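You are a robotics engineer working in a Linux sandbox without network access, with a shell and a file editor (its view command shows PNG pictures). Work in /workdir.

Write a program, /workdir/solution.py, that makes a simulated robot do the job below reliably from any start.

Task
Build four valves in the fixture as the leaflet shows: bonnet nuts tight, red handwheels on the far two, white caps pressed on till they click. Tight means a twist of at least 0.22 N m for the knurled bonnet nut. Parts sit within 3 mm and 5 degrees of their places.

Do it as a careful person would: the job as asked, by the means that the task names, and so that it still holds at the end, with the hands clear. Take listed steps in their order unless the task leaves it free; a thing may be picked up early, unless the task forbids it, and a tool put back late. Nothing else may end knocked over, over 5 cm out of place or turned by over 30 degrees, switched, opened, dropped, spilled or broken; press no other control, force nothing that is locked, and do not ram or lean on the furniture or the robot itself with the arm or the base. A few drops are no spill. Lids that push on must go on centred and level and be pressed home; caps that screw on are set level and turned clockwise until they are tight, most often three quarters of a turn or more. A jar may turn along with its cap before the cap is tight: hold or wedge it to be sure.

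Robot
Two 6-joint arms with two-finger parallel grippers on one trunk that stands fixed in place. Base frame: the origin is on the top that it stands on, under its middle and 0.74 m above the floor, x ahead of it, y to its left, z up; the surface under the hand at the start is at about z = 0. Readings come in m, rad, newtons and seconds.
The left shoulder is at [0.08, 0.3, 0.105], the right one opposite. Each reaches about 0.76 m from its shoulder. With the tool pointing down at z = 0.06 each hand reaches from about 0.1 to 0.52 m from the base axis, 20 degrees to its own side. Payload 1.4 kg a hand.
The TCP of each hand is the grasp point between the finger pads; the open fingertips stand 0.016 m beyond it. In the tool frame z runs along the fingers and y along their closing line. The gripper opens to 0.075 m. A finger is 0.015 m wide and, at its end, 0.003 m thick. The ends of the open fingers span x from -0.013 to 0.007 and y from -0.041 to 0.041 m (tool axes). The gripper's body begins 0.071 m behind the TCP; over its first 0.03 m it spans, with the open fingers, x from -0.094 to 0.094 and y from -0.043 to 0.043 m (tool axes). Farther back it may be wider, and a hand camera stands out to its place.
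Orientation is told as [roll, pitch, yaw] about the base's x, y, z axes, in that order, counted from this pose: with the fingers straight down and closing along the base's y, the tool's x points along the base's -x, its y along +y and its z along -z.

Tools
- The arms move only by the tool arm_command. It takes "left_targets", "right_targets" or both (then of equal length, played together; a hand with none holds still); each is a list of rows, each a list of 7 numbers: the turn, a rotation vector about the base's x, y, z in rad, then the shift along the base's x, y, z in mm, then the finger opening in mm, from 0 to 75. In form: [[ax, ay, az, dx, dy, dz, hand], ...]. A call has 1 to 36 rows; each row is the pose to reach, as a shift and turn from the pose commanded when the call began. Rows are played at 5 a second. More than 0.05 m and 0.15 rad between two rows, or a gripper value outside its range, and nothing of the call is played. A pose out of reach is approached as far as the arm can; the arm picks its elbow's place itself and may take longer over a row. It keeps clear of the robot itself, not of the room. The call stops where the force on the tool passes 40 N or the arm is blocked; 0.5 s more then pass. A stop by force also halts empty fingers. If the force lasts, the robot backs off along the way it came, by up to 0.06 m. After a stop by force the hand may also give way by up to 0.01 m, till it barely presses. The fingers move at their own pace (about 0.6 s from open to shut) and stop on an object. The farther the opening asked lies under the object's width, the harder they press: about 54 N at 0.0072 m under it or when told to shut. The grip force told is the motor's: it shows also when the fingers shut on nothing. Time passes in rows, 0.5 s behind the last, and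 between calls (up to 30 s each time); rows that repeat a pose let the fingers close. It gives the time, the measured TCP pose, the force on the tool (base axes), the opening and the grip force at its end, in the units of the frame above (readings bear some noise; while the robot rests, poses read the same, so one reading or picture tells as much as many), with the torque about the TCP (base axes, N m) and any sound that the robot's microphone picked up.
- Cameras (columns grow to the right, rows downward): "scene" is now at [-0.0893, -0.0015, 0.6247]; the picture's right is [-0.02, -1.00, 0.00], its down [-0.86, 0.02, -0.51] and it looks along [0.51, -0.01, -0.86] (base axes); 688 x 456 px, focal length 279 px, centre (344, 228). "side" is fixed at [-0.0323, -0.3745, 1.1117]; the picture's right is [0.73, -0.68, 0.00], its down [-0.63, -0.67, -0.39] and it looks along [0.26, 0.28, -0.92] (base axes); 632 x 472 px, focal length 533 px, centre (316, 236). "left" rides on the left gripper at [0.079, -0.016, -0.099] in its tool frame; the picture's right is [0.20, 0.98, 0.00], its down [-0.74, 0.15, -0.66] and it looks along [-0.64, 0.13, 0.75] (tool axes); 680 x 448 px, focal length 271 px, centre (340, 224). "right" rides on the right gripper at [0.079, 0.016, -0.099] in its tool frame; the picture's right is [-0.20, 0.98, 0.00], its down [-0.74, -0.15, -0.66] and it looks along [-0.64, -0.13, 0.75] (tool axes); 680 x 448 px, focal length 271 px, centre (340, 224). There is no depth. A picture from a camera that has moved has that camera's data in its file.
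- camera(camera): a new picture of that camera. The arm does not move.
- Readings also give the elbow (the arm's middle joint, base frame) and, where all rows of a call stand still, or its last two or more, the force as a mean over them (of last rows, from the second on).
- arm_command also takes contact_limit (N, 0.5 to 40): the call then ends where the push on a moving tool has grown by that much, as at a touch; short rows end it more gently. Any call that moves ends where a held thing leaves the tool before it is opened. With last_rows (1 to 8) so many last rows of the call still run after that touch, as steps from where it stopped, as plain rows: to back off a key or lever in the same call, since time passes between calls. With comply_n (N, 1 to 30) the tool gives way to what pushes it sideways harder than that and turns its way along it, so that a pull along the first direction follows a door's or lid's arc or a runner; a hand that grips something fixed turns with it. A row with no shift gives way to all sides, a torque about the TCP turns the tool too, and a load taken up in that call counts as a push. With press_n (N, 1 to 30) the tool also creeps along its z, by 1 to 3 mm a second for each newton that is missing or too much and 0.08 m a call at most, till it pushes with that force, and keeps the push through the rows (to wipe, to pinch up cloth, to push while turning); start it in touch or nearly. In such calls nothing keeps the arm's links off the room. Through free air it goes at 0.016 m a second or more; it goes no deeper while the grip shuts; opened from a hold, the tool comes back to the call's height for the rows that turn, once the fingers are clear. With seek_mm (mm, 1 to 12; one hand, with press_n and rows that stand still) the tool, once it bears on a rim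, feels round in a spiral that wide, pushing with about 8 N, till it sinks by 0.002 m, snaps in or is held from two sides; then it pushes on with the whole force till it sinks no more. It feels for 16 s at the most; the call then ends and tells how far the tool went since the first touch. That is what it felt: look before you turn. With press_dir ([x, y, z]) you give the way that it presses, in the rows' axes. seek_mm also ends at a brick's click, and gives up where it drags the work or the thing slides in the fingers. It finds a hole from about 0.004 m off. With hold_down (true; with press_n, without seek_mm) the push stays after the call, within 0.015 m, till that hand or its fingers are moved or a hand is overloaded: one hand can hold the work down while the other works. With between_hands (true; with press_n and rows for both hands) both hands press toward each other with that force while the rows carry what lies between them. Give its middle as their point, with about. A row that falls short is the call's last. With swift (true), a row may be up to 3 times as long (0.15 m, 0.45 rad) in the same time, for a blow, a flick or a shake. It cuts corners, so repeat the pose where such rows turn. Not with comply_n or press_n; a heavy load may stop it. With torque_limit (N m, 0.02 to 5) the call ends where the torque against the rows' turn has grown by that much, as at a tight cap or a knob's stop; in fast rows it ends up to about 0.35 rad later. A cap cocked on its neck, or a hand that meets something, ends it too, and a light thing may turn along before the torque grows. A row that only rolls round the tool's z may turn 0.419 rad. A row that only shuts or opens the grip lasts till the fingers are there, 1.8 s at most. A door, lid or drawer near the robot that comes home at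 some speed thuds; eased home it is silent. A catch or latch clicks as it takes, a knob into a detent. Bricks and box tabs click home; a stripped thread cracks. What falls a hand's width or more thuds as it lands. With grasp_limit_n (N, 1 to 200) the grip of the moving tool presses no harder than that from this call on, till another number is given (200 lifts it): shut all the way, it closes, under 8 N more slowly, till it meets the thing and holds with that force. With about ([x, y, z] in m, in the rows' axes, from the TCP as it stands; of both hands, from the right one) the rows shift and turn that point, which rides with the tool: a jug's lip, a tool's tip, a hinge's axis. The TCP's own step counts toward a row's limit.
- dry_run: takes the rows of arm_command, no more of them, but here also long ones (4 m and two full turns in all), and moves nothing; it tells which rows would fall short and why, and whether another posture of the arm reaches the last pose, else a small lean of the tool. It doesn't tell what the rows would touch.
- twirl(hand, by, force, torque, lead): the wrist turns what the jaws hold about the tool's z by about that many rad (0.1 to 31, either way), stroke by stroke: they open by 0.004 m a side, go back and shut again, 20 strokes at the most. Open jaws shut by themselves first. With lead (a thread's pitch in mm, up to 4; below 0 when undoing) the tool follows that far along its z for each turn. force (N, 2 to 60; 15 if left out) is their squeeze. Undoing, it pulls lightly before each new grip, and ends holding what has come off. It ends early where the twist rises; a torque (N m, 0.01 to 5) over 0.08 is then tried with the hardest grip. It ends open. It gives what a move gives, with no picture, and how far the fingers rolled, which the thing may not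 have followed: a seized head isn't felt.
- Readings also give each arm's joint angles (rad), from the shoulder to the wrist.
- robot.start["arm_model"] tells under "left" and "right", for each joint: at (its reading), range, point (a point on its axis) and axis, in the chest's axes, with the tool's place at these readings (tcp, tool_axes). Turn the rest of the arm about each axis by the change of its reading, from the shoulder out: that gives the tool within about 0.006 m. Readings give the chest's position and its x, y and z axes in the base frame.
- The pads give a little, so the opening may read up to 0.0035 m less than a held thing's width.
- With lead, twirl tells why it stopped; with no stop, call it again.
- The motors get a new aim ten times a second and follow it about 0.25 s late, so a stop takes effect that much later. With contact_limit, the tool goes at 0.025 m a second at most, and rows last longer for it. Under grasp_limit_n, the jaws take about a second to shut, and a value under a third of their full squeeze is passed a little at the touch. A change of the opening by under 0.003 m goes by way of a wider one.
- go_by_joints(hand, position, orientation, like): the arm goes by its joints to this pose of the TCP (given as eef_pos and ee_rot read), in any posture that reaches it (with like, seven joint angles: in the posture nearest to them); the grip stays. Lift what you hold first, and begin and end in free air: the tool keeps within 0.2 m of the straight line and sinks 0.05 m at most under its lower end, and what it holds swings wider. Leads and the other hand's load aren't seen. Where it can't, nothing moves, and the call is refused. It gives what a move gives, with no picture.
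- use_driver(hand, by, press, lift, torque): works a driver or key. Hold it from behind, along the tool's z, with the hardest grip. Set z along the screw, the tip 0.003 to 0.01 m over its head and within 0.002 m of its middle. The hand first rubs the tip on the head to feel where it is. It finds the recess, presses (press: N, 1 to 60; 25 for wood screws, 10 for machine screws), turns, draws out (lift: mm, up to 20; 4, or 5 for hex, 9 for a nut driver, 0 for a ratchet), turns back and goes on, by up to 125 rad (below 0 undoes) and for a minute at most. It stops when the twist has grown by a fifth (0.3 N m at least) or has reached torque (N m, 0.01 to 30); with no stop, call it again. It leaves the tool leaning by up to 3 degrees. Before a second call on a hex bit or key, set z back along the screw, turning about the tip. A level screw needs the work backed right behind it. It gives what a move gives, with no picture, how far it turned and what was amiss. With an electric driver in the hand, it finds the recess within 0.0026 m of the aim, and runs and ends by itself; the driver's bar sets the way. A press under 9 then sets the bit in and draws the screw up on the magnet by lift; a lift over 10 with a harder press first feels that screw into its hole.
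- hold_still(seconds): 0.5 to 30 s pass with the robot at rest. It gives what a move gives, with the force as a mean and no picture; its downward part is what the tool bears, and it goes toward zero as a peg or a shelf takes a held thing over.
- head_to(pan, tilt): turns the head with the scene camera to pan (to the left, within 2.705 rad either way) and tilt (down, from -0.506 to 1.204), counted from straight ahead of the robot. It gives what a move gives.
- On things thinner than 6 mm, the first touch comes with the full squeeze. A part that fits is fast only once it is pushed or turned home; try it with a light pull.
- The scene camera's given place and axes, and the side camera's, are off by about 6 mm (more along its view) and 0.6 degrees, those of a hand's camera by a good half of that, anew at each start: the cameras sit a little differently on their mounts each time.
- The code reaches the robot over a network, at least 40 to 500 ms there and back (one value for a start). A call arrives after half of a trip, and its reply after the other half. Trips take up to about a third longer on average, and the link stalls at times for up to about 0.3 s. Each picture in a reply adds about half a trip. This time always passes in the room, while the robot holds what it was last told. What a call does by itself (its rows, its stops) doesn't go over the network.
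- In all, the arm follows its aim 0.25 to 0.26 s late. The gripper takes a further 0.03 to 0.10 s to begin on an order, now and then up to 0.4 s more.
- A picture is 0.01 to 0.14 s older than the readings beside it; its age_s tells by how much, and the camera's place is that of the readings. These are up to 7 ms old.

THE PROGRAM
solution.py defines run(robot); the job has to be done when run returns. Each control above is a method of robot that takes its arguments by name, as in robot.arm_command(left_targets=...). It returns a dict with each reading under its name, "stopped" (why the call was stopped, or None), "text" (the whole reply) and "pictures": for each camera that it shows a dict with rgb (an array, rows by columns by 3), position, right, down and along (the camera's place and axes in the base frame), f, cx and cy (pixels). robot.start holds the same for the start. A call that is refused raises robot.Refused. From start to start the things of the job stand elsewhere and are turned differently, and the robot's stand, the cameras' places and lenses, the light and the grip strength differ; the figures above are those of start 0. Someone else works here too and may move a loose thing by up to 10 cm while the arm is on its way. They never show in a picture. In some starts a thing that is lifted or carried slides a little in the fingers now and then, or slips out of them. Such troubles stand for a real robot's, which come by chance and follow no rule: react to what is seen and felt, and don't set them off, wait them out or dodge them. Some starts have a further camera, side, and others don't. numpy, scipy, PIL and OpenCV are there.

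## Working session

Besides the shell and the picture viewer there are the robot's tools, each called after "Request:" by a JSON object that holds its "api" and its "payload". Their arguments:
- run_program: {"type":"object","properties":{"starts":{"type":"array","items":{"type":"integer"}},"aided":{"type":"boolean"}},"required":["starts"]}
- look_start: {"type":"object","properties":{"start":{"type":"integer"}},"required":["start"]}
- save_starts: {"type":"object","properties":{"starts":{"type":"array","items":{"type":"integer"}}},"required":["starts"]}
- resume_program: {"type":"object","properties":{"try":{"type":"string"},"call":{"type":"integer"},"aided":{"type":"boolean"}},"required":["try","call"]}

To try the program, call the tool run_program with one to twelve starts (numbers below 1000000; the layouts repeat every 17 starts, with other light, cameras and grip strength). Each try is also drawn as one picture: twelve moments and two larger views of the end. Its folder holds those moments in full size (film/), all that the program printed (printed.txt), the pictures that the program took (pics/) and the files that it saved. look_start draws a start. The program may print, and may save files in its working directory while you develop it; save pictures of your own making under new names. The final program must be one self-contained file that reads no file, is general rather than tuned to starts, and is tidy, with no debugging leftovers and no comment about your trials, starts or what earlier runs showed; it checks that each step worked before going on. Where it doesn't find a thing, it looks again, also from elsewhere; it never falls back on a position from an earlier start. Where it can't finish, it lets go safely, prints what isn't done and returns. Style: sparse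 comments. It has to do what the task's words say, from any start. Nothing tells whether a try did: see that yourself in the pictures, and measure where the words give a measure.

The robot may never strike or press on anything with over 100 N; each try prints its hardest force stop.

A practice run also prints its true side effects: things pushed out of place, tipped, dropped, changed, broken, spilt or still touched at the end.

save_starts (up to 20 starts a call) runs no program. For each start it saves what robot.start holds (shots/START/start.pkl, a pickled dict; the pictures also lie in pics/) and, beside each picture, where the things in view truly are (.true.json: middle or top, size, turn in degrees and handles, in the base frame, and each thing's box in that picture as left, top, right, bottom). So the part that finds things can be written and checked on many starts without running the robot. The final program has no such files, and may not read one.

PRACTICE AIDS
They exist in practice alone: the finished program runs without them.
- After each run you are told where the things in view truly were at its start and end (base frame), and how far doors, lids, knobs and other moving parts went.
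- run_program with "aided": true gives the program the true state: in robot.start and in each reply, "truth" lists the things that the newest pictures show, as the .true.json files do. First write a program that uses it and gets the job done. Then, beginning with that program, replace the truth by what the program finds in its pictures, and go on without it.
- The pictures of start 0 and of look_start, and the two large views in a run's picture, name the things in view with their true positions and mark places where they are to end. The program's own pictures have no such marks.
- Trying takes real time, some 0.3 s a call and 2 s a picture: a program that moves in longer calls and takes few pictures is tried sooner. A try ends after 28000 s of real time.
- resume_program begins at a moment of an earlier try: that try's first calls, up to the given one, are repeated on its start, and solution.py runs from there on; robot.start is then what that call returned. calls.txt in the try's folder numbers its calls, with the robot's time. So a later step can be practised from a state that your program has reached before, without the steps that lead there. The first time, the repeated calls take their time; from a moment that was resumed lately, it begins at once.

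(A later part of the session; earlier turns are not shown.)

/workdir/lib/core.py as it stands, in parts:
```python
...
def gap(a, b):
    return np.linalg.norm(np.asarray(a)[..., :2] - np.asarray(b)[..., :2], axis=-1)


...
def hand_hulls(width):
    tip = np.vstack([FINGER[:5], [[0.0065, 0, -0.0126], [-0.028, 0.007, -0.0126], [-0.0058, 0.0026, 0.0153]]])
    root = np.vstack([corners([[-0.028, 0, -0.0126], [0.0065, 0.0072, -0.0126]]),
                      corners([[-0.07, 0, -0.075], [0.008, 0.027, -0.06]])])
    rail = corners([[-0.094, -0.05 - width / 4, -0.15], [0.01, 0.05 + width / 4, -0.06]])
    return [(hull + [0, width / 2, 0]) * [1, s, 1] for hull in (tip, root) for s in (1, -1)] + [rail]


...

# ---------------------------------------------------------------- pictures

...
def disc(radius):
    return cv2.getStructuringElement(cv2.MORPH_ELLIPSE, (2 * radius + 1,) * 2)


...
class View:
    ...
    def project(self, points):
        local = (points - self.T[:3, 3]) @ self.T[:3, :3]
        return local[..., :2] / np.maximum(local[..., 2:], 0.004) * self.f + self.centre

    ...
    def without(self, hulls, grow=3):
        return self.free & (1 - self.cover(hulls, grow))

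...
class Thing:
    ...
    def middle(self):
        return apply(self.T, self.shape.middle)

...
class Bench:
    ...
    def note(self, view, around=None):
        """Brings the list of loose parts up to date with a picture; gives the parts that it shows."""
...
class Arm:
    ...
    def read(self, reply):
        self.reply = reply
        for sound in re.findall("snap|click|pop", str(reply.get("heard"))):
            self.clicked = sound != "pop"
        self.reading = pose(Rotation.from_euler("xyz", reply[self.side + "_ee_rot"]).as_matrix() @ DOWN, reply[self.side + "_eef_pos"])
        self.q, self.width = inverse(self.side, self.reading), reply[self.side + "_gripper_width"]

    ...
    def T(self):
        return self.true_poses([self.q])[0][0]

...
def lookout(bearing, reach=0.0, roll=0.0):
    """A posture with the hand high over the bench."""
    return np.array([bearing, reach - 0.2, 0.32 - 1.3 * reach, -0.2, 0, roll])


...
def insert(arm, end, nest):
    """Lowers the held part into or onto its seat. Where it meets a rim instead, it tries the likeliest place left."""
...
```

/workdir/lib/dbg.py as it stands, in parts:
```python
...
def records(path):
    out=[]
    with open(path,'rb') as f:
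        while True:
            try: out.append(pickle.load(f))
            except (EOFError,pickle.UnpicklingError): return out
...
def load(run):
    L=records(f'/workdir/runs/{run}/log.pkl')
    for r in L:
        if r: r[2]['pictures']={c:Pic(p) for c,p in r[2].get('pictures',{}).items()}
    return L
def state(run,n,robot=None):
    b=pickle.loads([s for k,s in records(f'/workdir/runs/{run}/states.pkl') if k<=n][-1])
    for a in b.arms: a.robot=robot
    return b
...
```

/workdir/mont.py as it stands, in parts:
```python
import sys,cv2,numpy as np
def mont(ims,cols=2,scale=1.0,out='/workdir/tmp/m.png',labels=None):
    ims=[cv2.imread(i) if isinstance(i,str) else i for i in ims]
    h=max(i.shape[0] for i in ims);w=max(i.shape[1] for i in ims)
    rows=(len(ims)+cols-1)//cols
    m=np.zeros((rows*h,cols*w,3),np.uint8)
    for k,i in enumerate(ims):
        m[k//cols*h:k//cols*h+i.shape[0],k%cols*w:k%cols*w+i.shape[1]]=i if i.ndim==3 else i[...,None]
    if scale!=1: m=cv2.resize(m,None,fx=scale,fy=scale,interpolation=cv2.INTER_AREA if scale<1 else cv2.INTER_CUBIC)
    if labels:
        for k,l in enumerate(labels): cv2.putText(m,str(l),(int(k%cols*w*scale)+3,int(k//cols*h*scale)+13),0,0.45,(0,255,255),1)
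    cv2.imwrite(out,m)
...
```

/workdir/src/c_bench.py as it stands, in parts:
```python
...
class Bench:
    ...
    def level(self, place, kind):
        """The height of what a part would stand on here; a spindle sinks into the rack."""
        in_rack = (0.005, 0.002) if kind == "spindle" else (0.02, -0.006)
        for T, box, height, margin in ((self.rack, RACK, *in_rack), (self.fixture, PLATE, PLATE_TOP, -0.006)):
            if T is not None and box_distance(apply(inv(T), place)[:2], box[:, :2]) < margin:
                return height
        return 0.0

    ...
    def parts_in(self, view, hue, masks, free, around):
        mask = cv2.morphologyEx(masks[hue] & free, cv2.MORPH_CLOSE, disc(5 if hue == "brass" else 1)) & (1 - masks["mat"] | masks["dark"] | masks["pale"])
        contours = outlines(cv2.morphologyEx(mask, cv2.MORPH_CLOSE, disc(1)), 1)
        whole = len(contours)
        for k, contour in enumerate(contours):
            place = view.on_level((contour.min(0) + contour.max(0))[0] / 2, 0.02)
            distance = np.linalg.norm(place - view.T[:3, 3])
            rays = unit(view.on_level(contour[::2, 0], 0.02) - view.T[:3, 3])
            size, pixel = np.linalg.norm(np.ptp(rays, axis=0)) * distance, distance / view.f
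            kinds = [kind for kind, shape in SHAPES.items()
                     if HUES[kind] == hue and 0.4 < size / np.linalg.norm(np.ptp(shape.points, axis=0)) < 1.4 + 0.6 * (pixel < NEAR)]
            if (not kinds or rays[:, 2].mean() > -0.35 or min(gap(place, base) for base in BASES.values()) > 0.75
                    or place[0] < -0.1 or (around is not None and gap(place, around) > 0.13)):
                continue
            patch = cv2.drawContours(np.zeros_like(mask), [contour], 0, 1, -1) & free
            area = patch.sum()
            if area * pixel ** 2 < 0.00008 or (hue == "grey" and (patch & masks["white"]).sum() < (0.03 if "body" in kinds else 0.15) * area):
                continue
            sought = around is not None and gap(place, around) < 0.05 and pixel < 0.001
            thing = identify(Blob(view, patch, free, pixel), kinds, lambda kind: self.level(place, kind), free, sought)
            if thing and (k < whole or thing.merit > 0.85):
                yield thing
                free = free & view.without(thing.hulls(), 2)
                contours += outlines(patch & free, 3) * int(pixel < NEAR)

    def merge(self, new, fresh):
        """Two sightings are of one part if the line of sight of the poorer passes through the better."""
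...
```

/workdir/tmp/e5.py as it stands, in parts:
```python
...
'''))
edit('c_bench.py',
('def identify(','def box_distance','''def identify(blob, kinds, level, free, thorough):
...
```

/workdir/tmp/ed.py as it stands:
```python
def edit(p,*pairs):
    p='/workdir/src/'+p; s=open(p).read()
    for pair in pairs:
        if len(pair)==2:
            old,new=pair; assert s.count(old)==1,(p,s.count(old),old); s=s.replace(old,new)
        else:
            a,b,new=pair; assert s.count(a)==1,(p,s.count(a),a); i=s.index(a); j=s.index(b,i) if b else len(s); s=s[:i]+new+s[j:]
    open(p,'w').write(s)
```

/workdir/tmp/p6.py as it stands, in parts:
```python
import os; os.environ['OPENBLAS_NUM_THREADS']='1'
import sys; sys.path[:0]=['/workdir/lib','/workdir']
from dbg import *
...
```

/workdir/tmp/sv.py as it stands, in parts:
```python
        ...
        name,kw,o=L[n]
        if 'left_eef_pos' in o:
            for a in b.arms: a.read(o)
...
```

```bash
cd /workdir; cat > tmp/sv2.py <<'E'
import os; os.environ['OPENBLAS_NUM_THREADS']='1'
import sys; sys.path[:0]=['/workdir/lib','/workdir']
from dbg import *
from core import *
ims=[]
for run in sys.argv[1:]:
    L=load(run); n0,s=records(f'/workdir/runs/{run}/states.pkl')[0]; b=pickle.loads(s); old=[t for t in b.loose if t.merit>0.8]; b.loose=[]
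    for n in range(n0):
        name,kw,o=L[n]
        if 'left_eef_pos' in o:
            for a in b.arms: a.read(o)
        if name=='camera' and n>9:
            v=View(o['pictures'][kw['camera']])
            if kw['camera']!='scene':
                a=b.arms[kw['camera']=='right']
                if abs(a.q[1:5]-lookout(0)[1:5]).max()>0.08: continue
                v.T=a.mount; v.free=v.without(hand_hulls(a.width),2); v.T=a.T@a.mount
            b.loose=[]
            for t in b.note(v):
                if not any(gap(t.middle,u.middle)<0.04 for u in old):
                    c=v.project(t.middle).astype(int); print(run,n,kw,t.kind,t.middle.round(3),round(t.merit,2),c)
                    im=cv2.copyMakeBorder(v.rgb,50,50,50,50,0)[c[1]:c[1]+100,c[0]:c[0]+100]
                    im=cv2.resize(im,None,fx=2,fy=2); cv2.putText(im,f'{t.kind} {t.merit:.2f}',(2,14),0,0.5,(255,255,0)); ims.append(im)
ims+=[ims[0]*0]*(-len(ims)%7)
cv2.imwrite('tmp/m.png',np.vstack([np.hstack(ims[k:k+7]) for k in range(0,len(ims),7)])[...,::-1])
E
timeout 500 python3 tmp/sv2.py 015_start1 015_start5 015_start7 015_start12
```

```text
015_start1 10 {'camera': 'scene'} blue wheel [ 0.013 -0.595  0.007] 0.04 [616 357]
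015_start1 12 {'camera': 'scene'} blue wheel [ 0.037 -0.589  0.007] 0.09 [673 448]
015_start1 14 {'camera': 'scene'} blue wheel [-0.005 -0.606  0.007] 0.11 [491 183]
015_start1 70 {'camera': 'right'} blue wheel [ 0.062 -0.746  0.022] 0.69 [41 72]
015_start5 10 {'camera': 'scene'} nut [0.606 0.237 0.018] -0.09 [272 165]
015_start5 10 {'camera': 'scene'} blue wheel [ 0.035 -0.612  0.007] 0.11 [633 353]
015_start5 12 {'camera': 'scene'} spindle [0.604 0.236 0.032] 0.03 [295 190]
015_start5 12 {'camera': 'scene'} blue wheel [ 0.05  -0.607  0.007] 0.11 [670 418]
015_start5 14 {'camera': 'scene'} spindle [0.608 0.231 0.032] 0.05 [105 164]
015_start5 14 {'camera': 'scene'} blue wheel [ 0.023 -0.626  0.007] 0.12 [496 169]
015_start5 16 {'camera': 'scene'} spindle [0.603 0.235 0.032] 0.03 [422  94]
015_start5 18 {'camera': 'scene'} spindle [0.603 0.234 0.032] 0.03 [265  94]
015_start5 18 {'camera': 'scene'} blue wheel [ 0.037 -0.608  0.007] 0.13 [614 283]
015_start5 36 {'camera': 'left'} spindle [0.596 0.233 0.032] 0.59 [569 199]
015_start5 69 {'camera': 'right'} blue wheel [ 0.075 -0.778  0.022] 0.54 [ 30 109]
015_start7 10 {'camera': 'scene'} body [0.119 0.004 0.026] 0.44 [342 314]
015_start7 12 {'camera': 'scene'} body [0.116 0.006 0.026] 0.47 [379 357]
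015_start7 14 {'camera': 'scene'} body [ 0.119 -0.003  0.026] 0.48 [271 266]
015_start7 14 {'camera': 'scene'} body [0.765 0.41  0.026] -0.04 [ 11 154]
015_start7 16 {'camera': 'scene'} body [ 0.08  -0.477  0.026] 0.16 [651 437]
015_start7 36 {'camera': 'left'} body [0.118 0.009 0.026] 0.58 [170 296]
015_start7 38 {'camera': 'left'} body [0.117 0.007 0.026] 0.57 [ 42 278]
015_start7 65 {'camera': 'right'} body [0.12  0.001 0.026] 0.56 [511 294]
015_start7 67 {'camera': 'right'} body [0.118 0.001 0.026] 0.56 [637 275]
015_start7 71 {'camera': 'right'} blue wheel [ 0.05  -0.718  0.022] 0.69 [51 57]
015_start12 10 {'camera': 'scene'} blue wheel [ 0.023 -0.607  0.007] 0.29 [679 380]
015_start12 14 {'camera': 'scene'} blue wheel [ 0.006 -0.611  0.007] 0.26 [520 169]
015_start12 18 {'camera': 'scene'} blue wheel [ 0.021 -0.606  0.007] 0.22 [658 300]
015_start12 73 {'camera': 'right'} body [ 0.11  -0.901  0.025] 0.46 [228 322]
```

View /workdir/tmp/m.png

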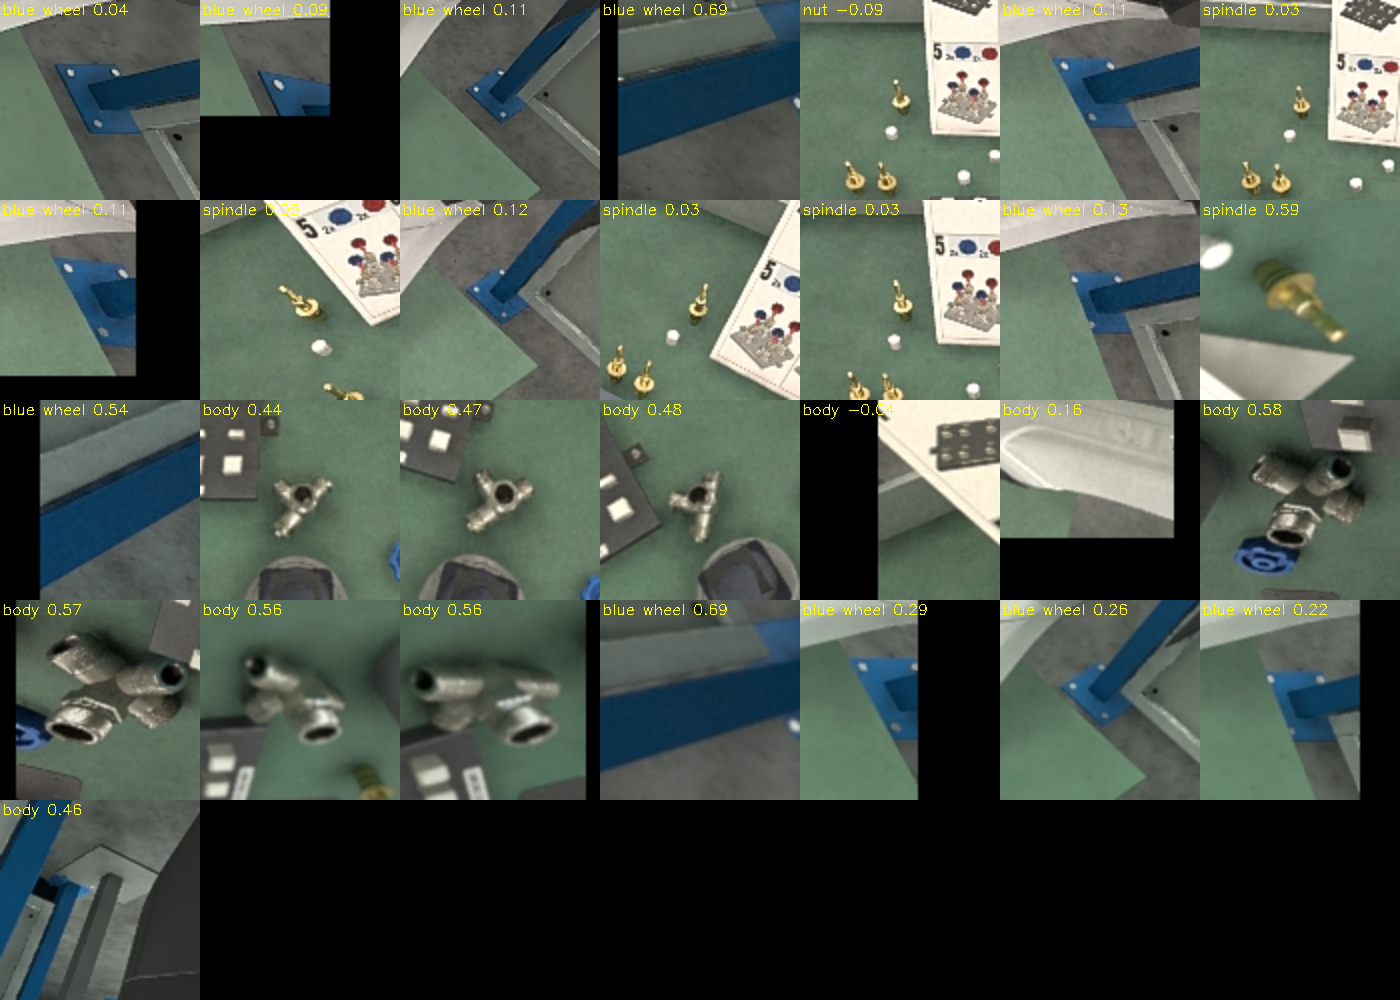

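```bash
cd /workdir; cat > tmp/e21.py <<'E'
import sys; sys.path.insert(0,'/workdir/tmp')
from ed import edit
edit('c_bench.py',('''            if thing and (k < whole or thing.merit > 0.85):
                yield thing
''','''            if thing and (k < whole or thing.merit > 0.85):
                ring = (cv2.dilate(patch, disc(7)) - cv2.dilate(patch, disc(2))) & free
                off_the_mat = (ring & masks["mat"]).sum() < 0.2 * ring.sum() and not self.level(place, thing.kind)
                thing.merit -= 0.5 * off_the_mat * (not sought)
                yield thing
'''))
E
python3 tmp/e21.py; python3 build.py; timeout 500 python3 tmp/sv2.py 015_start1 015_start5 | grep -v spindle & timeout 500 python3 tmp/sv.py 015_start3 015_start10; wait; cp tmp/stub_full.py solution.py
```

```text
015_start3 [5, 4, 4, 2, 4, 4] was [4, 4, 4, 2, 4, 4] 50s
   odd spindle [0.137 0.179 0.014] 0.97 78 ['spindle']
   odd body [ 0.119 -0.922  0.026] -0.1 0 []
015_start10 [4, 4, 4, 2, 3, 4] was [3, 4, 4, 2, 2, 5] 39s
   gone cap [ 0.165 -0.386  0.007] 0.96
   odd spindle [ 0.03  -0.138  0.014] 0.88 78 ['spindle']
   odd body [ 0.146 -0.406  0.025] 0.93 0 ['body']
   odd blue wheel [ 0.2   -0.904  0.022] 0.31 90 []
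015_start1 10 {'camera': 'scene'} blue wheel [ 0.013 -0.595  0.007] -0.46 [616 357]
015_start1 12 {'camera': 'scene'} blue wheel [ 0.037 -0.589  0.007] -0.41 [673 448]
015_start1 14 {'camera': 'scene'} blue wheel [-0.005 -0.606  0.007] -0.39 [491 183]
015_start1 70 {'camera': 'right'} blue wheel [ 0.062 -0.746  0.022] 0.19 [41 72]
015_start5 10 {'camera': 'scene'} nut [0.606 0.237 0.018] -0.09 [272 165]
015_start5 10 {'camera': 'scene'} blue wheel [ 0.035 -0.612  0.007] 0.11 [633 353]
015_start5 12 {'camera': 'scene'} blue wheel [ 0.05  -0.607  0.007] 0.11 [670 418]
015_start5 14 {'camera': 'scene'} blue wheel [ 0.023 -0.626  0.007] 0.12 [496 169]
015_start5 18 {'camera': 'scene'} blue wheel [ 0.037 -0.608  0.007] 0.13 [614 283]
015_start5 69 {'camera': 'right'} blue wheel [ 0.075 -0.778  0.022] 0.04 [ 30 109]
```

Request:
{"api": "run_program", "payload": {"starts": [3,4,5,10,12,6,8,13,14,15,17,18], "aided": true}}

```text
start 3: the program ran to its end; ended at 1383 s after 780 calls; force stops 0; side effects: none; picture: runs/017_start3/film.png
truly, at the start (base frame, m): nickel-plated valve body middle [0.169, 0.116, 0.025], turned -71.0 degrees; valve spindle middle [0.213, 0.204, 0.032], turned -11.0 degrees; red handwheel middle [0.465, 0.005, 0.007], turned 54.0 degrees; nickel-plated valve body middle [0.481, 0.335, 0.025], turned -169.0 degrees; red handwheel middle [0.308, -0.329, 0.007], turned -5.0 degrees; nickel-plated valve body middle [0.306, -0.161, 0.025], turned -15.0 degrees; valve spindle middle [0.136, 0.178, 0.015], turned -115.0 degrees; blue handwheel middle [0.437, -0.351, 0.007], turned -51.0 degrees; nickel-plated valve body middle [0.156, -0.005, 0.025], turned 163.0 degrees; valve spindle middle [0.434, 0.206, 0.032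], turned 106.0 degrees; blue handwheel middle [0.414, -0.226, 0.007], turned -36.0 degrees; knurled bonnet nut middle [0.513, -0.156, 0.009], turned -9.0 degrees; white spindle cap middle [0.469, 0.445, 0.007], turned -37.0 degrees; knurled bonnet nut middle [0.152, -0.173, 0.009], turned 154.0 degrees; white spindle cap middle [0.437, 0.096, 0.007], turned 164.0 degrees; knurled bonnet nut middle [0.301, -0.252, 0.009], turned -98.0 degrees
truly, at the end (base frame, m): nickel-plated valve body middle [0.262, 0.105, 0.039], turned -91.0 degrees; valve spindle middle [0.369, 0.104, 0.075], turned 27.0 degrees; red handwheel middle [0.369, 0.104, 0.09], turned 84.0 degrees; nickel-plated valve body middle [0.262, -0.005, 0.039], turned -92.0 degrees; red handwheel middle [0.369, -0.005, 0.09], turned 40.0 degrees; nickel-plated valve body middle [0.358, -0.005, 0.039], turned -91.0 degrees; valve spindle middle [0.369, -0.005, 0.075], turned -123.0 degrees; blue handwheel middle [0.274, -0.006, 0.09], turned -21.0 degrees; nickel-plated valve body middle [0.358, 0.104, 0.039], turned -91.0 degrees; valve spindle middle [0.274, -0.006, 0.075], turned 76.0 degrees; blue handwheel middle [0.274, 0.105, 0.09], turned -4.0 degrees; knurled bonnet nut middle [0.274, -0.006, 0.066], turned -175.0 degrees; white spindle cap middle [0.275, 0.105, 0.104], turned -96.0 degrees; knurled bonnet nut middle [0.274, 0.105, 0.066], turned -90.0 degrees; white spindle cap middle [0.369, -0.005, 0.104], turned 104.0 degrees; knurled bonnet nut middle [0.37, -0.005, 0.066], turned 34.0 degrees
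body: done
spindle: done
nut: done
red wheel: done
blue wheel: done
cap: done

start 4: the program ran to its end; ended at 1342 s after 837 calls; force stops 0; side effects: none; picture: runs/017_start4/film.png
truly, at the start (base frame, m): nickel-plated valve body middle [0.07, 0.47, 0.025], turned -130.0 degrees; valve spindle middle [0.201, 0.61, 0.032], turned 130.0 degrees; red handwheel middle [0.446, 0.172, 0.007], turned 154.0 degrees; nickel-plated valve body middle [0.459, 0.642, 0.025], turned 62.0 degrees; valve spindle middle [0.416, 0.409, 0.032], turned 159.0 degrees; red handwheel middle [0.442, -0.123, 0.007], turned -137.0 degrees; nickel-plated valve body middle [0.167, 0.244, 0.025], turned -82.0 degrees; valve spindle middle [0.198, 0.326, 0.032], turned -47.0 degrees; blue handwheel middle [0.254, -0.259, 0.007], turned -162.0 degrees; nickel-plated valve body middle [0.338, 0.004, 0.025], turned -68.0 degrees; valve spindle middle [0.475, 0.259, 0.032], turned 66.0 degrees; blue handwheel middle [0.456, 0.074, 0.007], turned 47.0 degrees; knurled bonnet nut middle [0.208, 0.126, 0.009], turned 131.0 degrees; white spindle cap middle [0.5, 0.414, 0.007], turned 71.0 degrees; knurled bonnet nut middle [0.499, -0.005, 0.009], turned -178.0 degrees; white spindle cap middle [0.302, 0.485, 0.007], turned -20.0 degrees
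truly, at the end (base frame, m): nickel-plated valve body middle [0.261, 0.304, 0.039], turned -91.0 degrees; valve spindle middle [0.274, 0.304, 0.075], turned 76.0 degrees; red handwheel middle [0.37, 0.305, 0.09], turned 139.0 degrees; nickel-plated valve body middle [0.357, 0.194, 0.039], turned -90.0 degrees; valve spindle middle [0.37, 0.305, 0.075], turned 168.0 degrees; red handwheel middle [0.369, 0.195, 0.09], turned -121.0 degrees; nickel-plated valve body middle [0.358, 0.305, 0.039], turned -91.0 degrees; valve spindle middle [0.37, 0.194, 0.075], turned -108.0 degrees; blue handwheel middle [0.274, 0.195, 0.09], turned -42.0 degrees; nickel-plated valve body middle [0.262, 0.195, 0.039], turned -92.0 degrees; valve spindle middle [0.274, 0.195, 0.075], turned 27.0 degrees; blue handwheel middle [0.274, 0.305, 0.09], turned 63.0 degrees; knurled bonnet nut middle [0.274, 0.195, 0.066], turned -142.0 degrees; white spindle cap middle [0.274, 0.304, 0.104], turned 86.0 degrees; knurled bonnet nut middle [0.37, 0.194, 0.066], turned -31.0 degrees; white spindle cap middle [0.37, 0.194, 0.104], turned -34.0 degrees
body: done
spindle: done
nut: done
red wheel: done
blue wheel: done
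cap: done

start 5: the program ran to its end; ended at 1687 s after 1171 calls; force stops 0; side effects: none; picture: runs/017_start5/film.png
truly, at the start (base frame, m): nickel-plated valve body middle [0.264, 0.354, 0.025], turned -84.0 degrees; valve spindle middle [0.181, 0.229, 0.032], turned -88.0 degrees; red handwheel middle [0.244, -0.108, 0.007], turned 160.0 degrees; nickel-plated valve body middle [0.143, 0.133, 0.025], turned 83.0 degrees; valve spindle middle [0.587, 0.223, 0.032], turned 61.0 degrees; red handwheel middle [0.488, -0.317, 0.007], turned 162.0 degrees; nickel-plated valve body middle [0.176, -0.195, 0.025], turned 152.0 degrees; valve spindle middle [0.417, 0.218, 0.032], turned -92.0 degrees; blue handwheel middle [0.362, -0.385, 0.007], turned 150.0 degrees; nickel-plated valve body middle [0.273, -0.218, 0.025], turned 73.0 degrees; valve spindle middle [0.419, 0.264, 0.032], turned 113.0 degrees; blue handwheel middle [0.414, -0.144, 0.007], turned 140.0 degrees; knurled bonnet nut middle [0.18, -0.036, 0.009], turned -115.0 degrees; white spindle cap middle [0.441, 0.112, 0.007], turned -101.0 degrees; knurled bonnet nut middle [0.14, -0.107, 0.009], turned 66.0 degrees; white spindle cap middle [0.483, 0.068, 0.007], turned 54.0 degrees
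truly, at the end (base frame, m): nickel-plated valve body middle [0.358, 0.105, 0.039], turned -92.0 degrees; valve spindle middle [0.275, 0.105, 0.075], turned -134.0 degrees; red handwheel middle [0.369, 0.105, 0.09], turned -170.0 degrees; nickel-plated valve body middle [0.358, -0.006, 0.039], turned -91.0 degrees; valve spindle middle [0.369, -0.006, 0.075], turned -25.0 degrees; red handwheel middle [0.369, -0.006, 0.09], turned 162.0 degrees; nickel-plated valve body middle [0.262, 0.105, 0.039], turned -91.0 degrees; valve spindle middle [0.37, 0.105, 0.075], turned -65.0 degrees; blue handwheel middle [0.273, -0.006, 0.09], turned -165.0 degrees; nickel-plated valve body middle [0.262, -0.005, 0.039], turned -91.0 degrees; valve spindle middle [0.274, -0.005, 0.075], turned 50.0 degrees; blue handwheel middle [0.274, 0.105, 0.09], turned 170.0 degrees; knurled bonnet nut middle [0.274, 0.105, 0.066], turned -13.0 degrees; white spindle cap middle [0.274, -0.005, 0.104], turned -116.0 degrees; knurled bonnet nut middle [0.37, 0.104, 0.066], turned -132.0 degrees; white spindle cap middle [0.37, 0.105, 0.104], turned 99.0 degrees
the nut is not between the fingers; trying again
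the part is not where it was seen; trying again
no way to get at the cap; trying again
no way to get at the cap; trying again
no way to get at the cap; trying again
no way to get at the cap; trying again
no way to get at the cap; trying again
no way to get at the cap; trying again
giving up: not every cap could be found and fitted
body: done
spindle: done
nut: done
red wheel: done
blue wheel: done
cap: NOT DONE at far right

start 10: the program ran to its end; ended at 1458 s after 833 calls; force stops 0; side effects: none; picture: runs/017_start10/film.png
truly, at the start (base frame, m): nickel-plated valve body middle [0.153, 0.04, 0.025], turned 96.0 degrees; valve spindle middle [0.401, 0.153, 0.032], turned 66.0 degrees; red handwheel middle [0.405, -0.41, 0.007], turned 153.0 degrees; nickel-plated valve body middle [0.491, 0.072, 0.025], turned -35.0 degrees; valve spindle middle [0.506, -0.248, 0.032], turned -91.0 degrees; red handwheel middle [0.378, -0.684, 0.007], turned -124.0 degrees; nickel-plated valve body middle [0.155, -0.418, 0.025], turned 45.0 degrees; valve spindle middle [0.229, 0.191, 0.032], turned -97.0 degrees; blue handwheel middle [0.477, -0.68, 0.007], turned -104.0 degrees; nickel-plated valve body middle [0.127, -0.532, 0.025], turned -33.0 degrees; valve spindle middle [0.033, -0.14, 0.015], turned 6.0 degrees; blue handwheel middle [0.38, -0.504, 0.007], turned -131.0 degrees; knurled bonnet nut middle [0.175, -0.123, 0.009], turned -135.0 degrees; white spindle cap middle [0.258, -0.071, 0.007], turned -173.0 degrees; knurled bonnet nut middle [0.506, -0.319, 0.009], turned 120.0 degrees; white spindle cap middle [0.495, -0.129, 0.007], turned -98.0 degrees
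truly, at the end (base frame, m): nickel-plated valve body middle [0.358, -0.195, 0.039], turned -91.0 degrees; valve spindle middle [0.37, -0.305, 0.075], turned 11.0 degrees; red handwheel middle [0.37, -0.304, 0.09], turned -176.0 degrees; nickel-plated valve body middle [0.262, -0.194, 0.039], turned -89.0 degrees; valve spindle middle [0.275, -0.306, 0.075], turned -90.0 degrees; red handwheel middle [0.369, -0.196, 0.09], turned -64.0 degrees; nickel-plated valve body middle [0.358, -0.305, 0.039], turned -91.0 degrees; valve spindle middle [0.275, -0.194, 0.075], turned -140.0 degrees; blue handwheel middle [0.275, -0.194, 0.09], turned -55.0 degrees; nickel-plated valve body middle [0.262, -0.305, 0.039], turned -91.0 degrees; valve spindle middle [0.37, -0.196, 0.075], turned 105.0 degrees; blue handwheel middle [0.274, -0.305, 0.09], turned -101.0 degrees; knurled bonnet nut middle [0.274, -0.194, 0.066], turned -60.0 degrees; white spindle cap middle [0.275, -0.193, 0.104], turned 146.0 degrees; knurled bonnet nut middle [0.274, -0.305, 0.066], turned -122.0 degrees; white spindle cap middle [0.275, -0.306, 0.104], turned -98.0 degrees
the part is not where it was seen; trying again
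the fingers did not close on the spindle; trying again
the fingers did not close on the spindle; trying again
body: done
spindle: done
nut: done
red wheel: done
blue wheel: done
cap: done

start 12: the program ran to its end; ended at 1508 s after 922 calls; force stops 0; side effects: none; picture: runs/017_start12/film.png
truly, at the start (base frame, m): nickel-plated valve body middle [0.151, 0.237, 0.025], turned 105.0 degrees; valve spindle middle [0.461, 0.261, 0.032], turned -18.0 degrees; red handwheel middle [0.417, -0.085, 0.007], turned 97.0 degrees; nickel-plated valve body middle [0.127, 0.05, 0.025], turned -130.0 degrees; valve spindle middle [0.269, 0.333, 0.032], turned 20.0 degrees; red handwheel middle [0.462, -0.221, 0.007], turned 101.0 degrees; nickel-plated valve body middle [0.295, -0.15, 0.025], turned -55.0 degrees; valve spindle middle [0.303, 0.249, 0.032], turned -91.0 degrees; blue handwheel middle [0.41, -0.42, 0.007], turned -170.0 degrees; nickel-plated valve body middle [0.18, -0.341, 0.025], turned -48.0 degrees; valve spindle middle [0.571, 0.279, 0.032], turned -119.0 degrees; blue handwheel middle [0.197, -0.219, 0.007], turned 144.0 degrees; knurled bonnet nut middle [0.13, -0.081, 0.009], turned 106.0 degrees; white spindle cap middle [0.463, 0.115, 0.007], turned 147.0 degrees; knurled bonnet nut middle [0.506, -0.003, 0.009], turned 161.0 degrees; white spindle cap middle [0.453, 0.06, 0.007], turned 99.0 degrees
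truly, at the end (base frame, m): nickel-plated valve body middle [0.358, 0.105, 0.039], turned -91.0 degrees; valve spindle middle [0.371, -0.005, 0.075], turned 150.0 degrees; red handwheel middle [0.369, 0.104, 0.09], turned 81.0 degrees; nickel-plated valve body middle [0.262, 0.105, 0.039], turned -91.0 degrees; valve spindle middle [0.274, 0.105, 0.075], turned -39.0 degrees; red handwheel middle [0.37, -0.005, 0.09], turned 131.0 degrees; nickel-plated valve body middle [0.262, -0.005, 0.039], turned -91.0 degrees; valve spindle middle [0.369, 0.105, 0.075], turned -125.0 degrees; blue handwheel middle [0.274, -0.005, 0.09], turned -125.0 degrees; nickel-plated valve body middle [0.358, -0.005, 0.039], turned -92.0 degrees; valve spindle middle [0.274, -0.006, 0.075], turned 178.0 degrees; blue handwheel middle [0.273, 0.105, 0.09], turned -172.0 degrees; knurled bonnet nut middle [0.274, 0.105, 0.066], turned -63.0 degrees; white spindle cap middle [0.274, -0.006, 0.104], turned 161.0 degrees; knurled bonnet nut middle [0.37, 0.105, 0.066], turned -53.0 degrees; white spindle cap middle [0.371, -0.005, 0.104], turned -171.0 degrees
the spindle slipped out of the fingers; trying again
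body: done
spindle: done
nut: done
red wheel: done
blue wheel: done
cap: done

start 6: the program ran to its end; ended at 1654 s after 938 calls; force stops 0; side effects: none; picture: runs/017_start6/film.png
truly, at the start (base frame, m): nickel-plated valve body middle [0.246, 0.432, 0.025], turned -155.0 degrees; valve spindle middle [0.227, 0.164, 0.032], turned -36.0 degrees; red handwheel middle [0.386, -0.119, 0.007], turned -114.0 degrees; nickel-plated valve body middle [0.548, 0.313, 0.025], turned 110.0 degrees; valve spindle middle [0.431, 0.479, 0.032], turned -94.0 degrees; red handwheel middle [0.363, -0.218, 0.007], turned -78.0 degrees; nickel-plated valve body middle [0.22, -0.141, 0.025], turned 101.0 degrees; valve spindle middle [0.446, 0.29, 0.032], turned 0.0 degrees; blue handwheel middle [0.627, -0.369, 0.007], turned 31.0 degrees; nickel-plated valve body middle [0.125, 0.06, 0.025], turned 5.0 degrees; valve spindle middle [0.263, 0.216, 0.032], turned 82.0 degrees; blue handwheel middle [0.464, -0.201, 0.007], turned -68.0 degrees; knurled bonnet nut middle [0.512, -0.131, 0.009], turned 19.0 degrees; white spindle cap middle [0.451, 0.332, 0.007], turned -149.0 degrees; knurled bonnet nut middle [0.478, 0.096, 0.009], turned 15.0 degrees; white spindle cap middle [0.517, 0.212, 0.007], turned -6.0 degrees
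truly, at the end (base frame, m): nickel-plated valve body middle [0.262, 0.105, 0.039], turned -91.0 degrees; valve spindle middle [0.369, -0.006, 0.075], turned -24.0 degrees; red handwheel middle [0.371, 0.106, 0.09], turned -113.0 degrees; nickel-plated valve body middle [0.358, 0.105, 0.039], turned -91.0 degrees; valve spindle middle [0.273, 0.105, 0.075], turned -170.0 degrees; red handwheel middle [0.369, -0.005, 0.09], turned -33.0 degrees; nickel-plated valve body middle [0.357, -0.005, 0.039], turned -91.0 degrees; valve spindle middle [0.274, -0.005, 0.075], turned -49.0 degrees; blue handwheel middle [0.273, 0.105, 0.09], turned 76.0 degrees; nickel-plated valve body middle [0.262, -0.005, 0.039], turned -91.0 degrees; valve spindle middle [0.371, 0.105, 0.075], turned 81.0 degrees; blue handwheel middle [0.273, -0.005, 0.09], turned -53.0 degrees; knurled bonnet nut middle [0.37, -0.005, 0.066], turned -163.0 degrees; white spindle cap middle [0.273, 0.105, 0.104], turned -179.0 degrees; knurled bonnet nut middle [0.274, 0.105, 0.066], turned -168.0 degrees; white spindle cap middle [0.371, 0.105, 0.104], turned -37.0 degrees
the red wheel is not between the fingers; trying again
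body: done
spindle: done
nut: done
red wheel: done
blue wheel: done
cap: done

start 8: the program ran to its end; ended at 1856 s after 1132 calls; force stops 0; side effects: none; picture: runs/017_start8/film.png
truly, at the start (base frame, m): nickel-plated valve body middle [0.14, 0.43, 0.025], turned 28.0 degrees; valve spindle middle [0.502, 0.334, 0.032], turned 140.0 degrees; red handwheel middle [0.444, 0.016, 0.007], turned 13.0 degrees; nickel-plated valve body middle [0.17, 0.313, 0.025], turned -166.0 degrees; valve spindle middle [0.49, 0.45, 0.032], turned -157.0 degrees; red handwheel middle [0.384, -0.28, 0.007], turned -134.0 degrees; nickel-plated valve body middle [0.219, -0.218, 0.025], turned 147.0 degrees; valve spindle middle [0.457, 0.148, 0.032], turned 56.0 degrees; blue handwheel middle [0.567, -0.317, 0.007], turned 140.0 degrees; nickel-plated valve body middle [0.18, -0.046, 0.025], turned -69.0 degrees; valve spindle middle [0.455, 0.199, 0.032], turned -119.0 degrees; blue handwheel middle [0.512, -0.066, 0.007], turned -50.0 degrees; knurled bonnet nut middle [0.129, 0.124, 0.009], turned -5.0 degrees; white spindle cap middle [0.189, 0.239, 0.007], turned -7.0 degrees; knurled bonnet nut middle [0.599, -0.134, 0.009], turned -125.0 degrees; white spindle cap middle [0.52, 0.179, 0.007], turned 17.0 degrees
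truly, at the end (base frame, m): nickel-plated valve body middle [0.262, 0.205, 0.039], turned -92.0 degrees; red handwheel middle [0.37, 0.204, 0.09], turned 12.0 degrees; nickel-plated valve body middle [0.358, 0.204, 0.039], turned -91.0 degrees; red handwheel middle [0.37, 0.096, 0.09], turned -30.0 degrees; nickel-plated valve body middle [0.358, 0.095, 0.039], turned -91.0 degrees; valve spindle middle [0.37, 0.204, 0.075], turned 103.0 degrees; blue handwheel middle [0.274, 0.095, 0.09], turned -175.0 degrees; nickel-plated valve body middle [0.262, 0.095, 0.039], turned -92.0 degrees; valve spindle middle [0.37, 0.095, 0.075], turned -107.0 degrees; blue handwheel middle [0.274, 0.205, 0.09], turned 56.0 degrees; knurled bonnet nut middle [0.274, 0.205, 0.066], turned 173.0 degrees; white spindle cap middle [0.37, 0.095, 0.104], turned 52.0 degrees; knurled bonnet nut middle [0.37, 0.095, 0.066], turned 158.0 degrees; white spindle cap middle [0.274, 0.094, 0.104], turned 46.0 degrees; knurled bonnet nut middle [0.274, 0.095, 0.066], turned -83.0 degrees; white spindle cap middle [0.274, 0.205, 0.104], turned 136.0 degrees
the nut does not go into its seat; trying again
the way is out of reach; trying again
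body: done
spindle: done
nut: done
red wheel: done
blue wheel: done
cap: done

start 13: the program ran to its end; ended at 1715 s after 985 calls; force stops 0; side effects: none; picture: runs/017_start13/film.png
truly, at the start (base frame, m): nickel-plated valve body middle [0.49, 0.286, 0.025], turned 19.0 degrees; valve spindle middle [0.413, 0.127, 0.032], turned -65.0 degrees; red handwheel middle [0.336, -0.177, 0.007], turned -176.0 degrees; nickel-plated valve body middle [0.237, 0.319, 0.025], turned -24.0 degrees; valve spindle middle [0.176, 0.411, 0.032], turned 60.0 degrees; red handwheel middle [0.168, -0.343, 0.007], turned 89.0 degrees; nickel-plated valve body middle [0.11, 0.03, 0.025], turned -29.0 degrees; valve spindle middle [0.191, 0.137, 0.032], turned -172.0 degrees; blue handwheel middle [0.346, -0.386, 0.007], turned 166.0 degrees; nickel-plated valve body middle [0.181, -0.256, 0.025], turned -49.0 degrees; valve spindle middle [0.41, 0.449, 0.032], turned 109.0 degrees; blue handwheel middle [0.485, -0.129, 0.007], turned -91.0 degrees; knurled bonnet nut middle [0.145, -0.067, 0.009], turned -61.0 degrees; white spindle cap middle [0.484, 0.4, 0.007], turned 102.0 degrees; knurled bonnet nut middle [0.17, -0.148, 0.009], turned 120.0 degrees; white spindle cap middle [0.526, 0.126, 0.007], turned 50.0 degrees
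truly, at the end (base frame, m): nickel-plated valve body middle [0.358, -0.005, 0.039], turned -91.0 degrees; valve spindle middle [0.37, 0.106, 0.075], turned -109.0 degrees; red handwheel middle [0.369, -0.006, 0.09], turned -160.0 degrees; nickel-plated valve body middle [0.262, 0.105, 0.039], turned -91.0 degrees; valve spindle middle [0.275, 0.104, 0.075], turned -56.0 degrees; red handwheel middle [0.37, 0.106, 0.09], turned -121.0 degrees; nickel-plated valve body middle [0.261, -0.005, 0.039], turned -91.0 degrees; valve spindle middle [0.274, -0.006, 0.075], turned -145.0 degrees; blue handwheel middle [0.273, -0.005, 0.09], turned -148.0 degrees; nickel-plated valve body middle [0.358, 0.105, 0.039], turned -91.0 degrees; valve spindle middle [0.369, -0.006, 0.075], turned 8.0 degrees; blue handwheel middle [0.274, 0.104, 0.09], turned -76.0 degrees; knurled bonnet nut middle [0.274, 0.104, 0.066], turned 134.0 degrees; white spindle cap middle [0.275, 0.104, 0.104], turned 42.0 degrees; knurled bonnet nut middle [0.37, 0.105, 0.066], turned -32.0 degrees; white spindle cap middle [0.369, -0.006, 0.104], turned 35.0 degrees
the nut does not go into its seat; trying again
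body: done
spindle: done
nut: done
red wheel: done
blue wheel: done
cap: done

start 14: the program ran to its end; ended at 1284 s after 759 calls; force stops 0; side effects: none; picture: runs/017_start14/film.png
truly, at the start (base frame, m): nickel-plated valve body middle [0.248, 0.48, 0.025], turned -34.0 degrees; valve spindle middle [0.521, 0.445, 0.032], turned 1.0 degrees; red handwheel middle [0.571, -0.087, 0.007], turned -126.0 degrees; nickel-plated valve body middle [0.183, 0.268, 0.025], turned 176.0 degrees; valve spindle middle [0.428, 0.265, 0.032], turned -4.0 degrees; red handwheel middle [0.354, -0.26, 0.007], turned -34.0 degrees; nickel-plated valve body middle [0.513, 0.151, 0.025], turned 70.0 degrees; valve spindle middle [0.163, 0.153, 0.032], turned -74.0 degrees; blue handwheel middle [0.413, -0.382, 0.007], turned 170.0 degrees; nickel-plated valve body middle [0.245, -0.167, 0.025], turned 175.0 degrees; valve spindle middle [0.324, 0.547, 0.032], turned 9.0 degrees; blue handwheel middle [0.426, -0.077, 0.007], turned -89.0 degrees; knurled bonnet nut middle [0.498, -0.007, 0.009], turned 38.0 degrees; white spindle cap middle [0.515, 0.269, 0.007], turned 131.0 degrees; knurled bonnet nut middle [0.162, -0.042, 0.009], turned -68.0 degrees; white spindle cap middle [0.411, 0.523, 0.007], turned -92.0 degrees
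truly, at the end (base frame, m): nickel-plated valve body middle [0.262, 0.155, 0.039], turned -92.0 degrees; valve spindle middle [0.37, 0.155, 0.075], turned -49.0 degrees; red handwheel middle [0.37, 0.155, 0.09], turned 23.0 degrees; nickel-plated valve body middle [0.358, 0.045, 0.039], turned -92.0 degrees; valve spindle middle [0.274, 0.043, 0.075], turned -51.0 degrees; red handwheel middle [0.369, 0.045, 0.09], turned 11.0 degrees; nickel-plated valve body middle [0.262, 0.044, 0.039], turned -91.0 degrees; valve spindle middle [0.273, 0.155, 0.075], turned -73.0 degrees; blue handwheel middle [0.273, 0.043, 0.09], turned -145.0 degrees; nickel-plated valve body middle [0.358, 0.155, 0.039], turned -91.0 degrees; valve spindle middle [0.37, 0.045, 0.075], turned -56.0 degrees; blue handwheel middle [0.273, 0.155, 0.09], turned -75.0 degrees; knurled bonnet nut middle [0.37, 0.155, 0.066], turned -129.0 degrees; white spindle cap middle [0.273, 0.155, 0.104], turned 100.0 degrees; knurled bonnet nut middle [0.274, 0.155, 0.066], turned 169.0 degrees; white spindle cap middle [0.37, 0.155, 0.104], turned -137.0 degrees
the blue wheel is not between the fingers; trying again
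body: done
spindle: done
nut: done
red wheel: done
blue wheel: done
cap: done

start 15: the program ran to its end; ended at 1322 s after 779 calls; force stops 0; side effects: none; picture: runs/017_start15/film.png
truly, at the start (base frame, m): nickel-plated valve body middle [0.244, 0.163, 0.025], turned -112.0 degrees; valve spindle middle [0.138, -0.031, 0.032], turned 166.0 degrees; red handwheel middle [0.45, -0.297, 0.007], turned -68.0 degrees; nickel-plated valve body middle [0.15, -0.174, 0.025], turned 82.0 degrees; valve spindle middle [0.201, -0.062, 0.032], turned 4.0 degrees; red handwheel middle [0.087, -0.488, 0.007], turned -117.0 degrees; nickel-plated valve body middle [0.386, -0.527, 0.025], turned -9.0 degrees; valve spindle middle [0.2, 0.046, 0.032], turned -7.0 degrees; blue handwheel middle [0.281, -0.506, 0.007], turned -107.0 degrees; nickel-plated valve body middle [0.638, -0.516, 0.025], turned 40.0 degrees; valve spindle middle [0.257, 0.062, 0.032], turned -26.0 degrees; blue handwheel middle [0.488, -0.371, 0.007], turned 97.0 degrees; knurled bonnet nut middle [0.373, -0.303, 0.009], turned -169.0 degrees; white spindle cap middle [0.223, 0.002, 0.007], turned 174.0 degrees; knurled bonnet nut middle [0.16, -0.259, 0.009], turned 177.0 degrees; white spindle cap middle [0.423, 0.271, 0.007], turned 175.0 degrees
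truly, at the end (base frame, m): nickel-plated valve body middle [0.262, -0.095, 0.039], turned -91.0 degrees; valve spindle middle [0.273, -0.205, 0.075], turned 126.0 degrees; red handwheel middle [0.369, -0.095, 0.09], turned -23.0 degrees; nickel-plated valve body middle [0.262, -0.205, 0.039], turned -91.0 degrees; valve spindle middle [0.37, -0.095, 0.075], turned 14.0 degrees; red handwheel middle [0.37, -0.204, 0.09], turned -57.0 degrees; nickel-plated valve body middle [0.358, -0.205, 0.039], turned -92.0 degrees; valve spindle middle [0.37, -0.204, 0.075], turned -83.0 degrees; blue handwheel middle [0.273, -0.205, 0.09], turned -76.0 degrees; nickel-plated valve body middle [0.358, -0.095, 0.039], turned -91.0 degrees; valve spindle middle [0.273, -0.095, 0.075], turned -12.0 degrees; blue handwheel middle [0.273, -0.095, 0.09], turned 113.0 degrees; knurled bonnet nut middle [0.37, -0.205, 0.066], turned -20.0 degrees; white spindle cap middle [0.273, -0.205, 0.104], turned 114.0 degrees; knurled bonnet nut middle [0.37, -0.095, 0.066], turned 25.0 degrees; white spindle cap middle [0.273, -0.095, 0.104], turned 86.0 degrees
the nut slipped out of the fingers; trying again
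the nut slipped out of the fingers; trying again
body: done
spindle: done
nut: done
red wheel: done
blue wheel: done
cap: done

start 17: the program ran to its end; ended at 1735 s after 1036 calls; force stops 0; side effects: none; picture: runs/017_start17/film.png
truly, at the start (base frame, m): nickel-plated valve body middle [0.154, 0.183, 0.025], turned 84.0 degrees; valve spindle middle [0.23, 0.155, 0.032], turned -124.0 degrees; red handwheel middle [0.504, -0.164, 0.007], turned -139.0 degrees; nickel-plated valve body middle [0.507, 0.026, 0.025], turned -171.0 degrees; valve spindle middle [0.149, -0.073, 0.032], turned 61.0 degrees; red handwheel middle [0.428, -0.568, 0.007], turned 162.0 degrees; nickel-plated valve body middle [0.215, -0.239, 0.025], turned 51.0 degrees; valve spindle middle [0.305, 0.235, 0.032], turned 175.0 degrees; blue handwheel middle [0.407, -0.482, 0.007], turned -148.0 degrees; nickel-plated valve body middle [0.561, -0.4, 0.025], turned 163.0 degrees; valve spindle middle [0.432, 0.195, 0.032], turned -13.0 degrees; blue handwheel middle [0.473, -0.246, 0.007], turned 26.0 degrees; knurled bonnet nut middle [0.149, -0.138, 0.009], turned -115.0 degrees; white spindle cap middle [0.341, 0.38, 0.007], turned 129.0 degrees; knurled bonnet nut middle [0.351, -0.222, 0.009], turned 127.0 degrees; white spindle cap middle [0.141, 0.283, 0.007], turned 174.0 degrees
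truly, at the end (base frame, m): nickel-plated valve body middle [0.262, 0.005, 0.039], turned -91.0 degrees; valve spindle middle [0.371, -0.106, 0.075], turned -171.0 degrees; red handwheel middle [0.371, -0.105, 0.09], turned -137.0 degrees; nickel-plated valve body middle [0.358, 0.005, 0.039], turned -91.0 degrees; valve spindle middle [0.274, -0.105, 0.075], turned 14.0 degrees; red handwheel middle [0.37, 0.005, 0.09], turned -90.0 degrees; nickel-plated valve body middle [0.358, -0.105, 0.039], turned -91.0 degrees; valve spindle middle [0.371, 0.005, 0.075], turned 128.0 degrees; blue handwheel middle [0.273, 0.006, 0.09], turned -87.0 degrees; nickel-plated valve body middle [0.262, -0.105, 0.039], turned -91.0 degrees; valve spindle middle [0.274, 0.006, 0.075], turned -69.0 degrees; blue handwheel middle [0.273, -0.105, 0.09], turned 28.0 degrees; knurled bonnet nut middle [0.274, 0.005, 0.066], turned 18.0 degrees; white spindle cap middle [0.274, 0.006, 0.104], turned 23.0 degrees; knurled bonnet nut middle [0.37, 0.005, 0.066], turned -10.0 degrees; white spindle cap middle [0.371, -0.106, 0.104], turned 70.0 degrees
no way to get at the cap; trying again
body: done
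spindle: done
nut: done
red wheel: done
blue wheel: done
cap: done

start 18: the program ran to its end; ended at 1534 s after 954 calls; force stops 0; side effects: none; picture: runs/017_start18/film.png
truly, at the start (base frame, m): nickel-plated valve body middle [0.484, 0.385, 0.025], turned -83.0 degrees; valve spindle middle [0.22, 0.519, 0.032], turned -30.0 degrees; red handwheel middle [0.324, -0.056, 0.007], turned 78.0 degrees; nickel-plated valve body middle [0.411, -0.028, 0.025], turned -99.0 degrees; valve spindle middle [0.411, 0.34, 0.032], turned -153.0 degrees; red handwheel middle [0.503, -0.23, 0.007], turned 5.0 degrees; nickel-plated valve body middle [0.065, 0.112, 0.025], turned -145.0 degrees; valve spindle middle [0.22, 0.395, 0.032], turned 97.0 degrees; blue handwheel middle [0.427, -0.331, 0.007], turned 127.0 degrees; nickel-plated valve body middle [0.027, -0.15, 0.025], turned 105.0 degrees; valve spindle middle [0.279, 0.539, 0.032], turned 68.0 degrees; blue handwheel middle [0.427, -0.164, 0.007], turned -68.0 degrees; knurled bonnet nut middle [0.209, -0.143, 0.009], turned 146.0 degrees; white spindle cap middle [0.36, 0.517, 0.007], turned -34.0 degrees; knurled bonnet nut middle [0.091, -0.051, 0.009], turned -114.0 degrees; white spindle cap middle [0.401, 0.226, 0.007], turned 88.0 degrees
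truly, at the end (base frame, m): nickel-plated valve body middle [0.223, 0.166, 0.039], turned 175.0 degrees; valve spindle middle [0.32, 0.045, 0.075], turned -128.0 degrees; red handwheel middle [0.321, 0.155, 0.09], turned 77.0 degrees; nickel-plated valve body middle [0.308, 0.155, 0.039], turned -91.0 degrees; valve spindle middle [0.32, 0.154, 0.075], turned 179.0 degrees; red handwheel middle [0.319, 0.045, 0.09], turned 64.0 degrees; nickel-plated valve body middle [0.307, 0.044, 0.039], turned -91.0 degrees; valve spindle middle [0.222, 0.154, 0.075], turned 5.0 degrees; blue handwheel middle [0.221, 0.154, 0.09], turned -158.0 degrees; nickel-plated valve body middle [0.212, 0.044, 0.039], turned -91.0 degrees; valve spindle middle [0.223, 0.045, 0.075], turned -25.0 degrees; blue handwheel middle [0.223, 0.045, 0.09], turned -68.0 degrees; knurled bonnet nut middle [0.222, 0.153, 0.066], turned -26.0 degrees; white spindle cap middle [0.32, 0.154, 0.104], turned -128.0 degrees; knurled bonnet nut middle [0.32, 0.155, 0.066], turned 20.0 degrees; white spindle cap middle [0.222, 0.154, 0.104], turned 72.0 degrees
body: done
spindle: done
nut: done
red wheel: done
blue wheel: done
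cap: done
```

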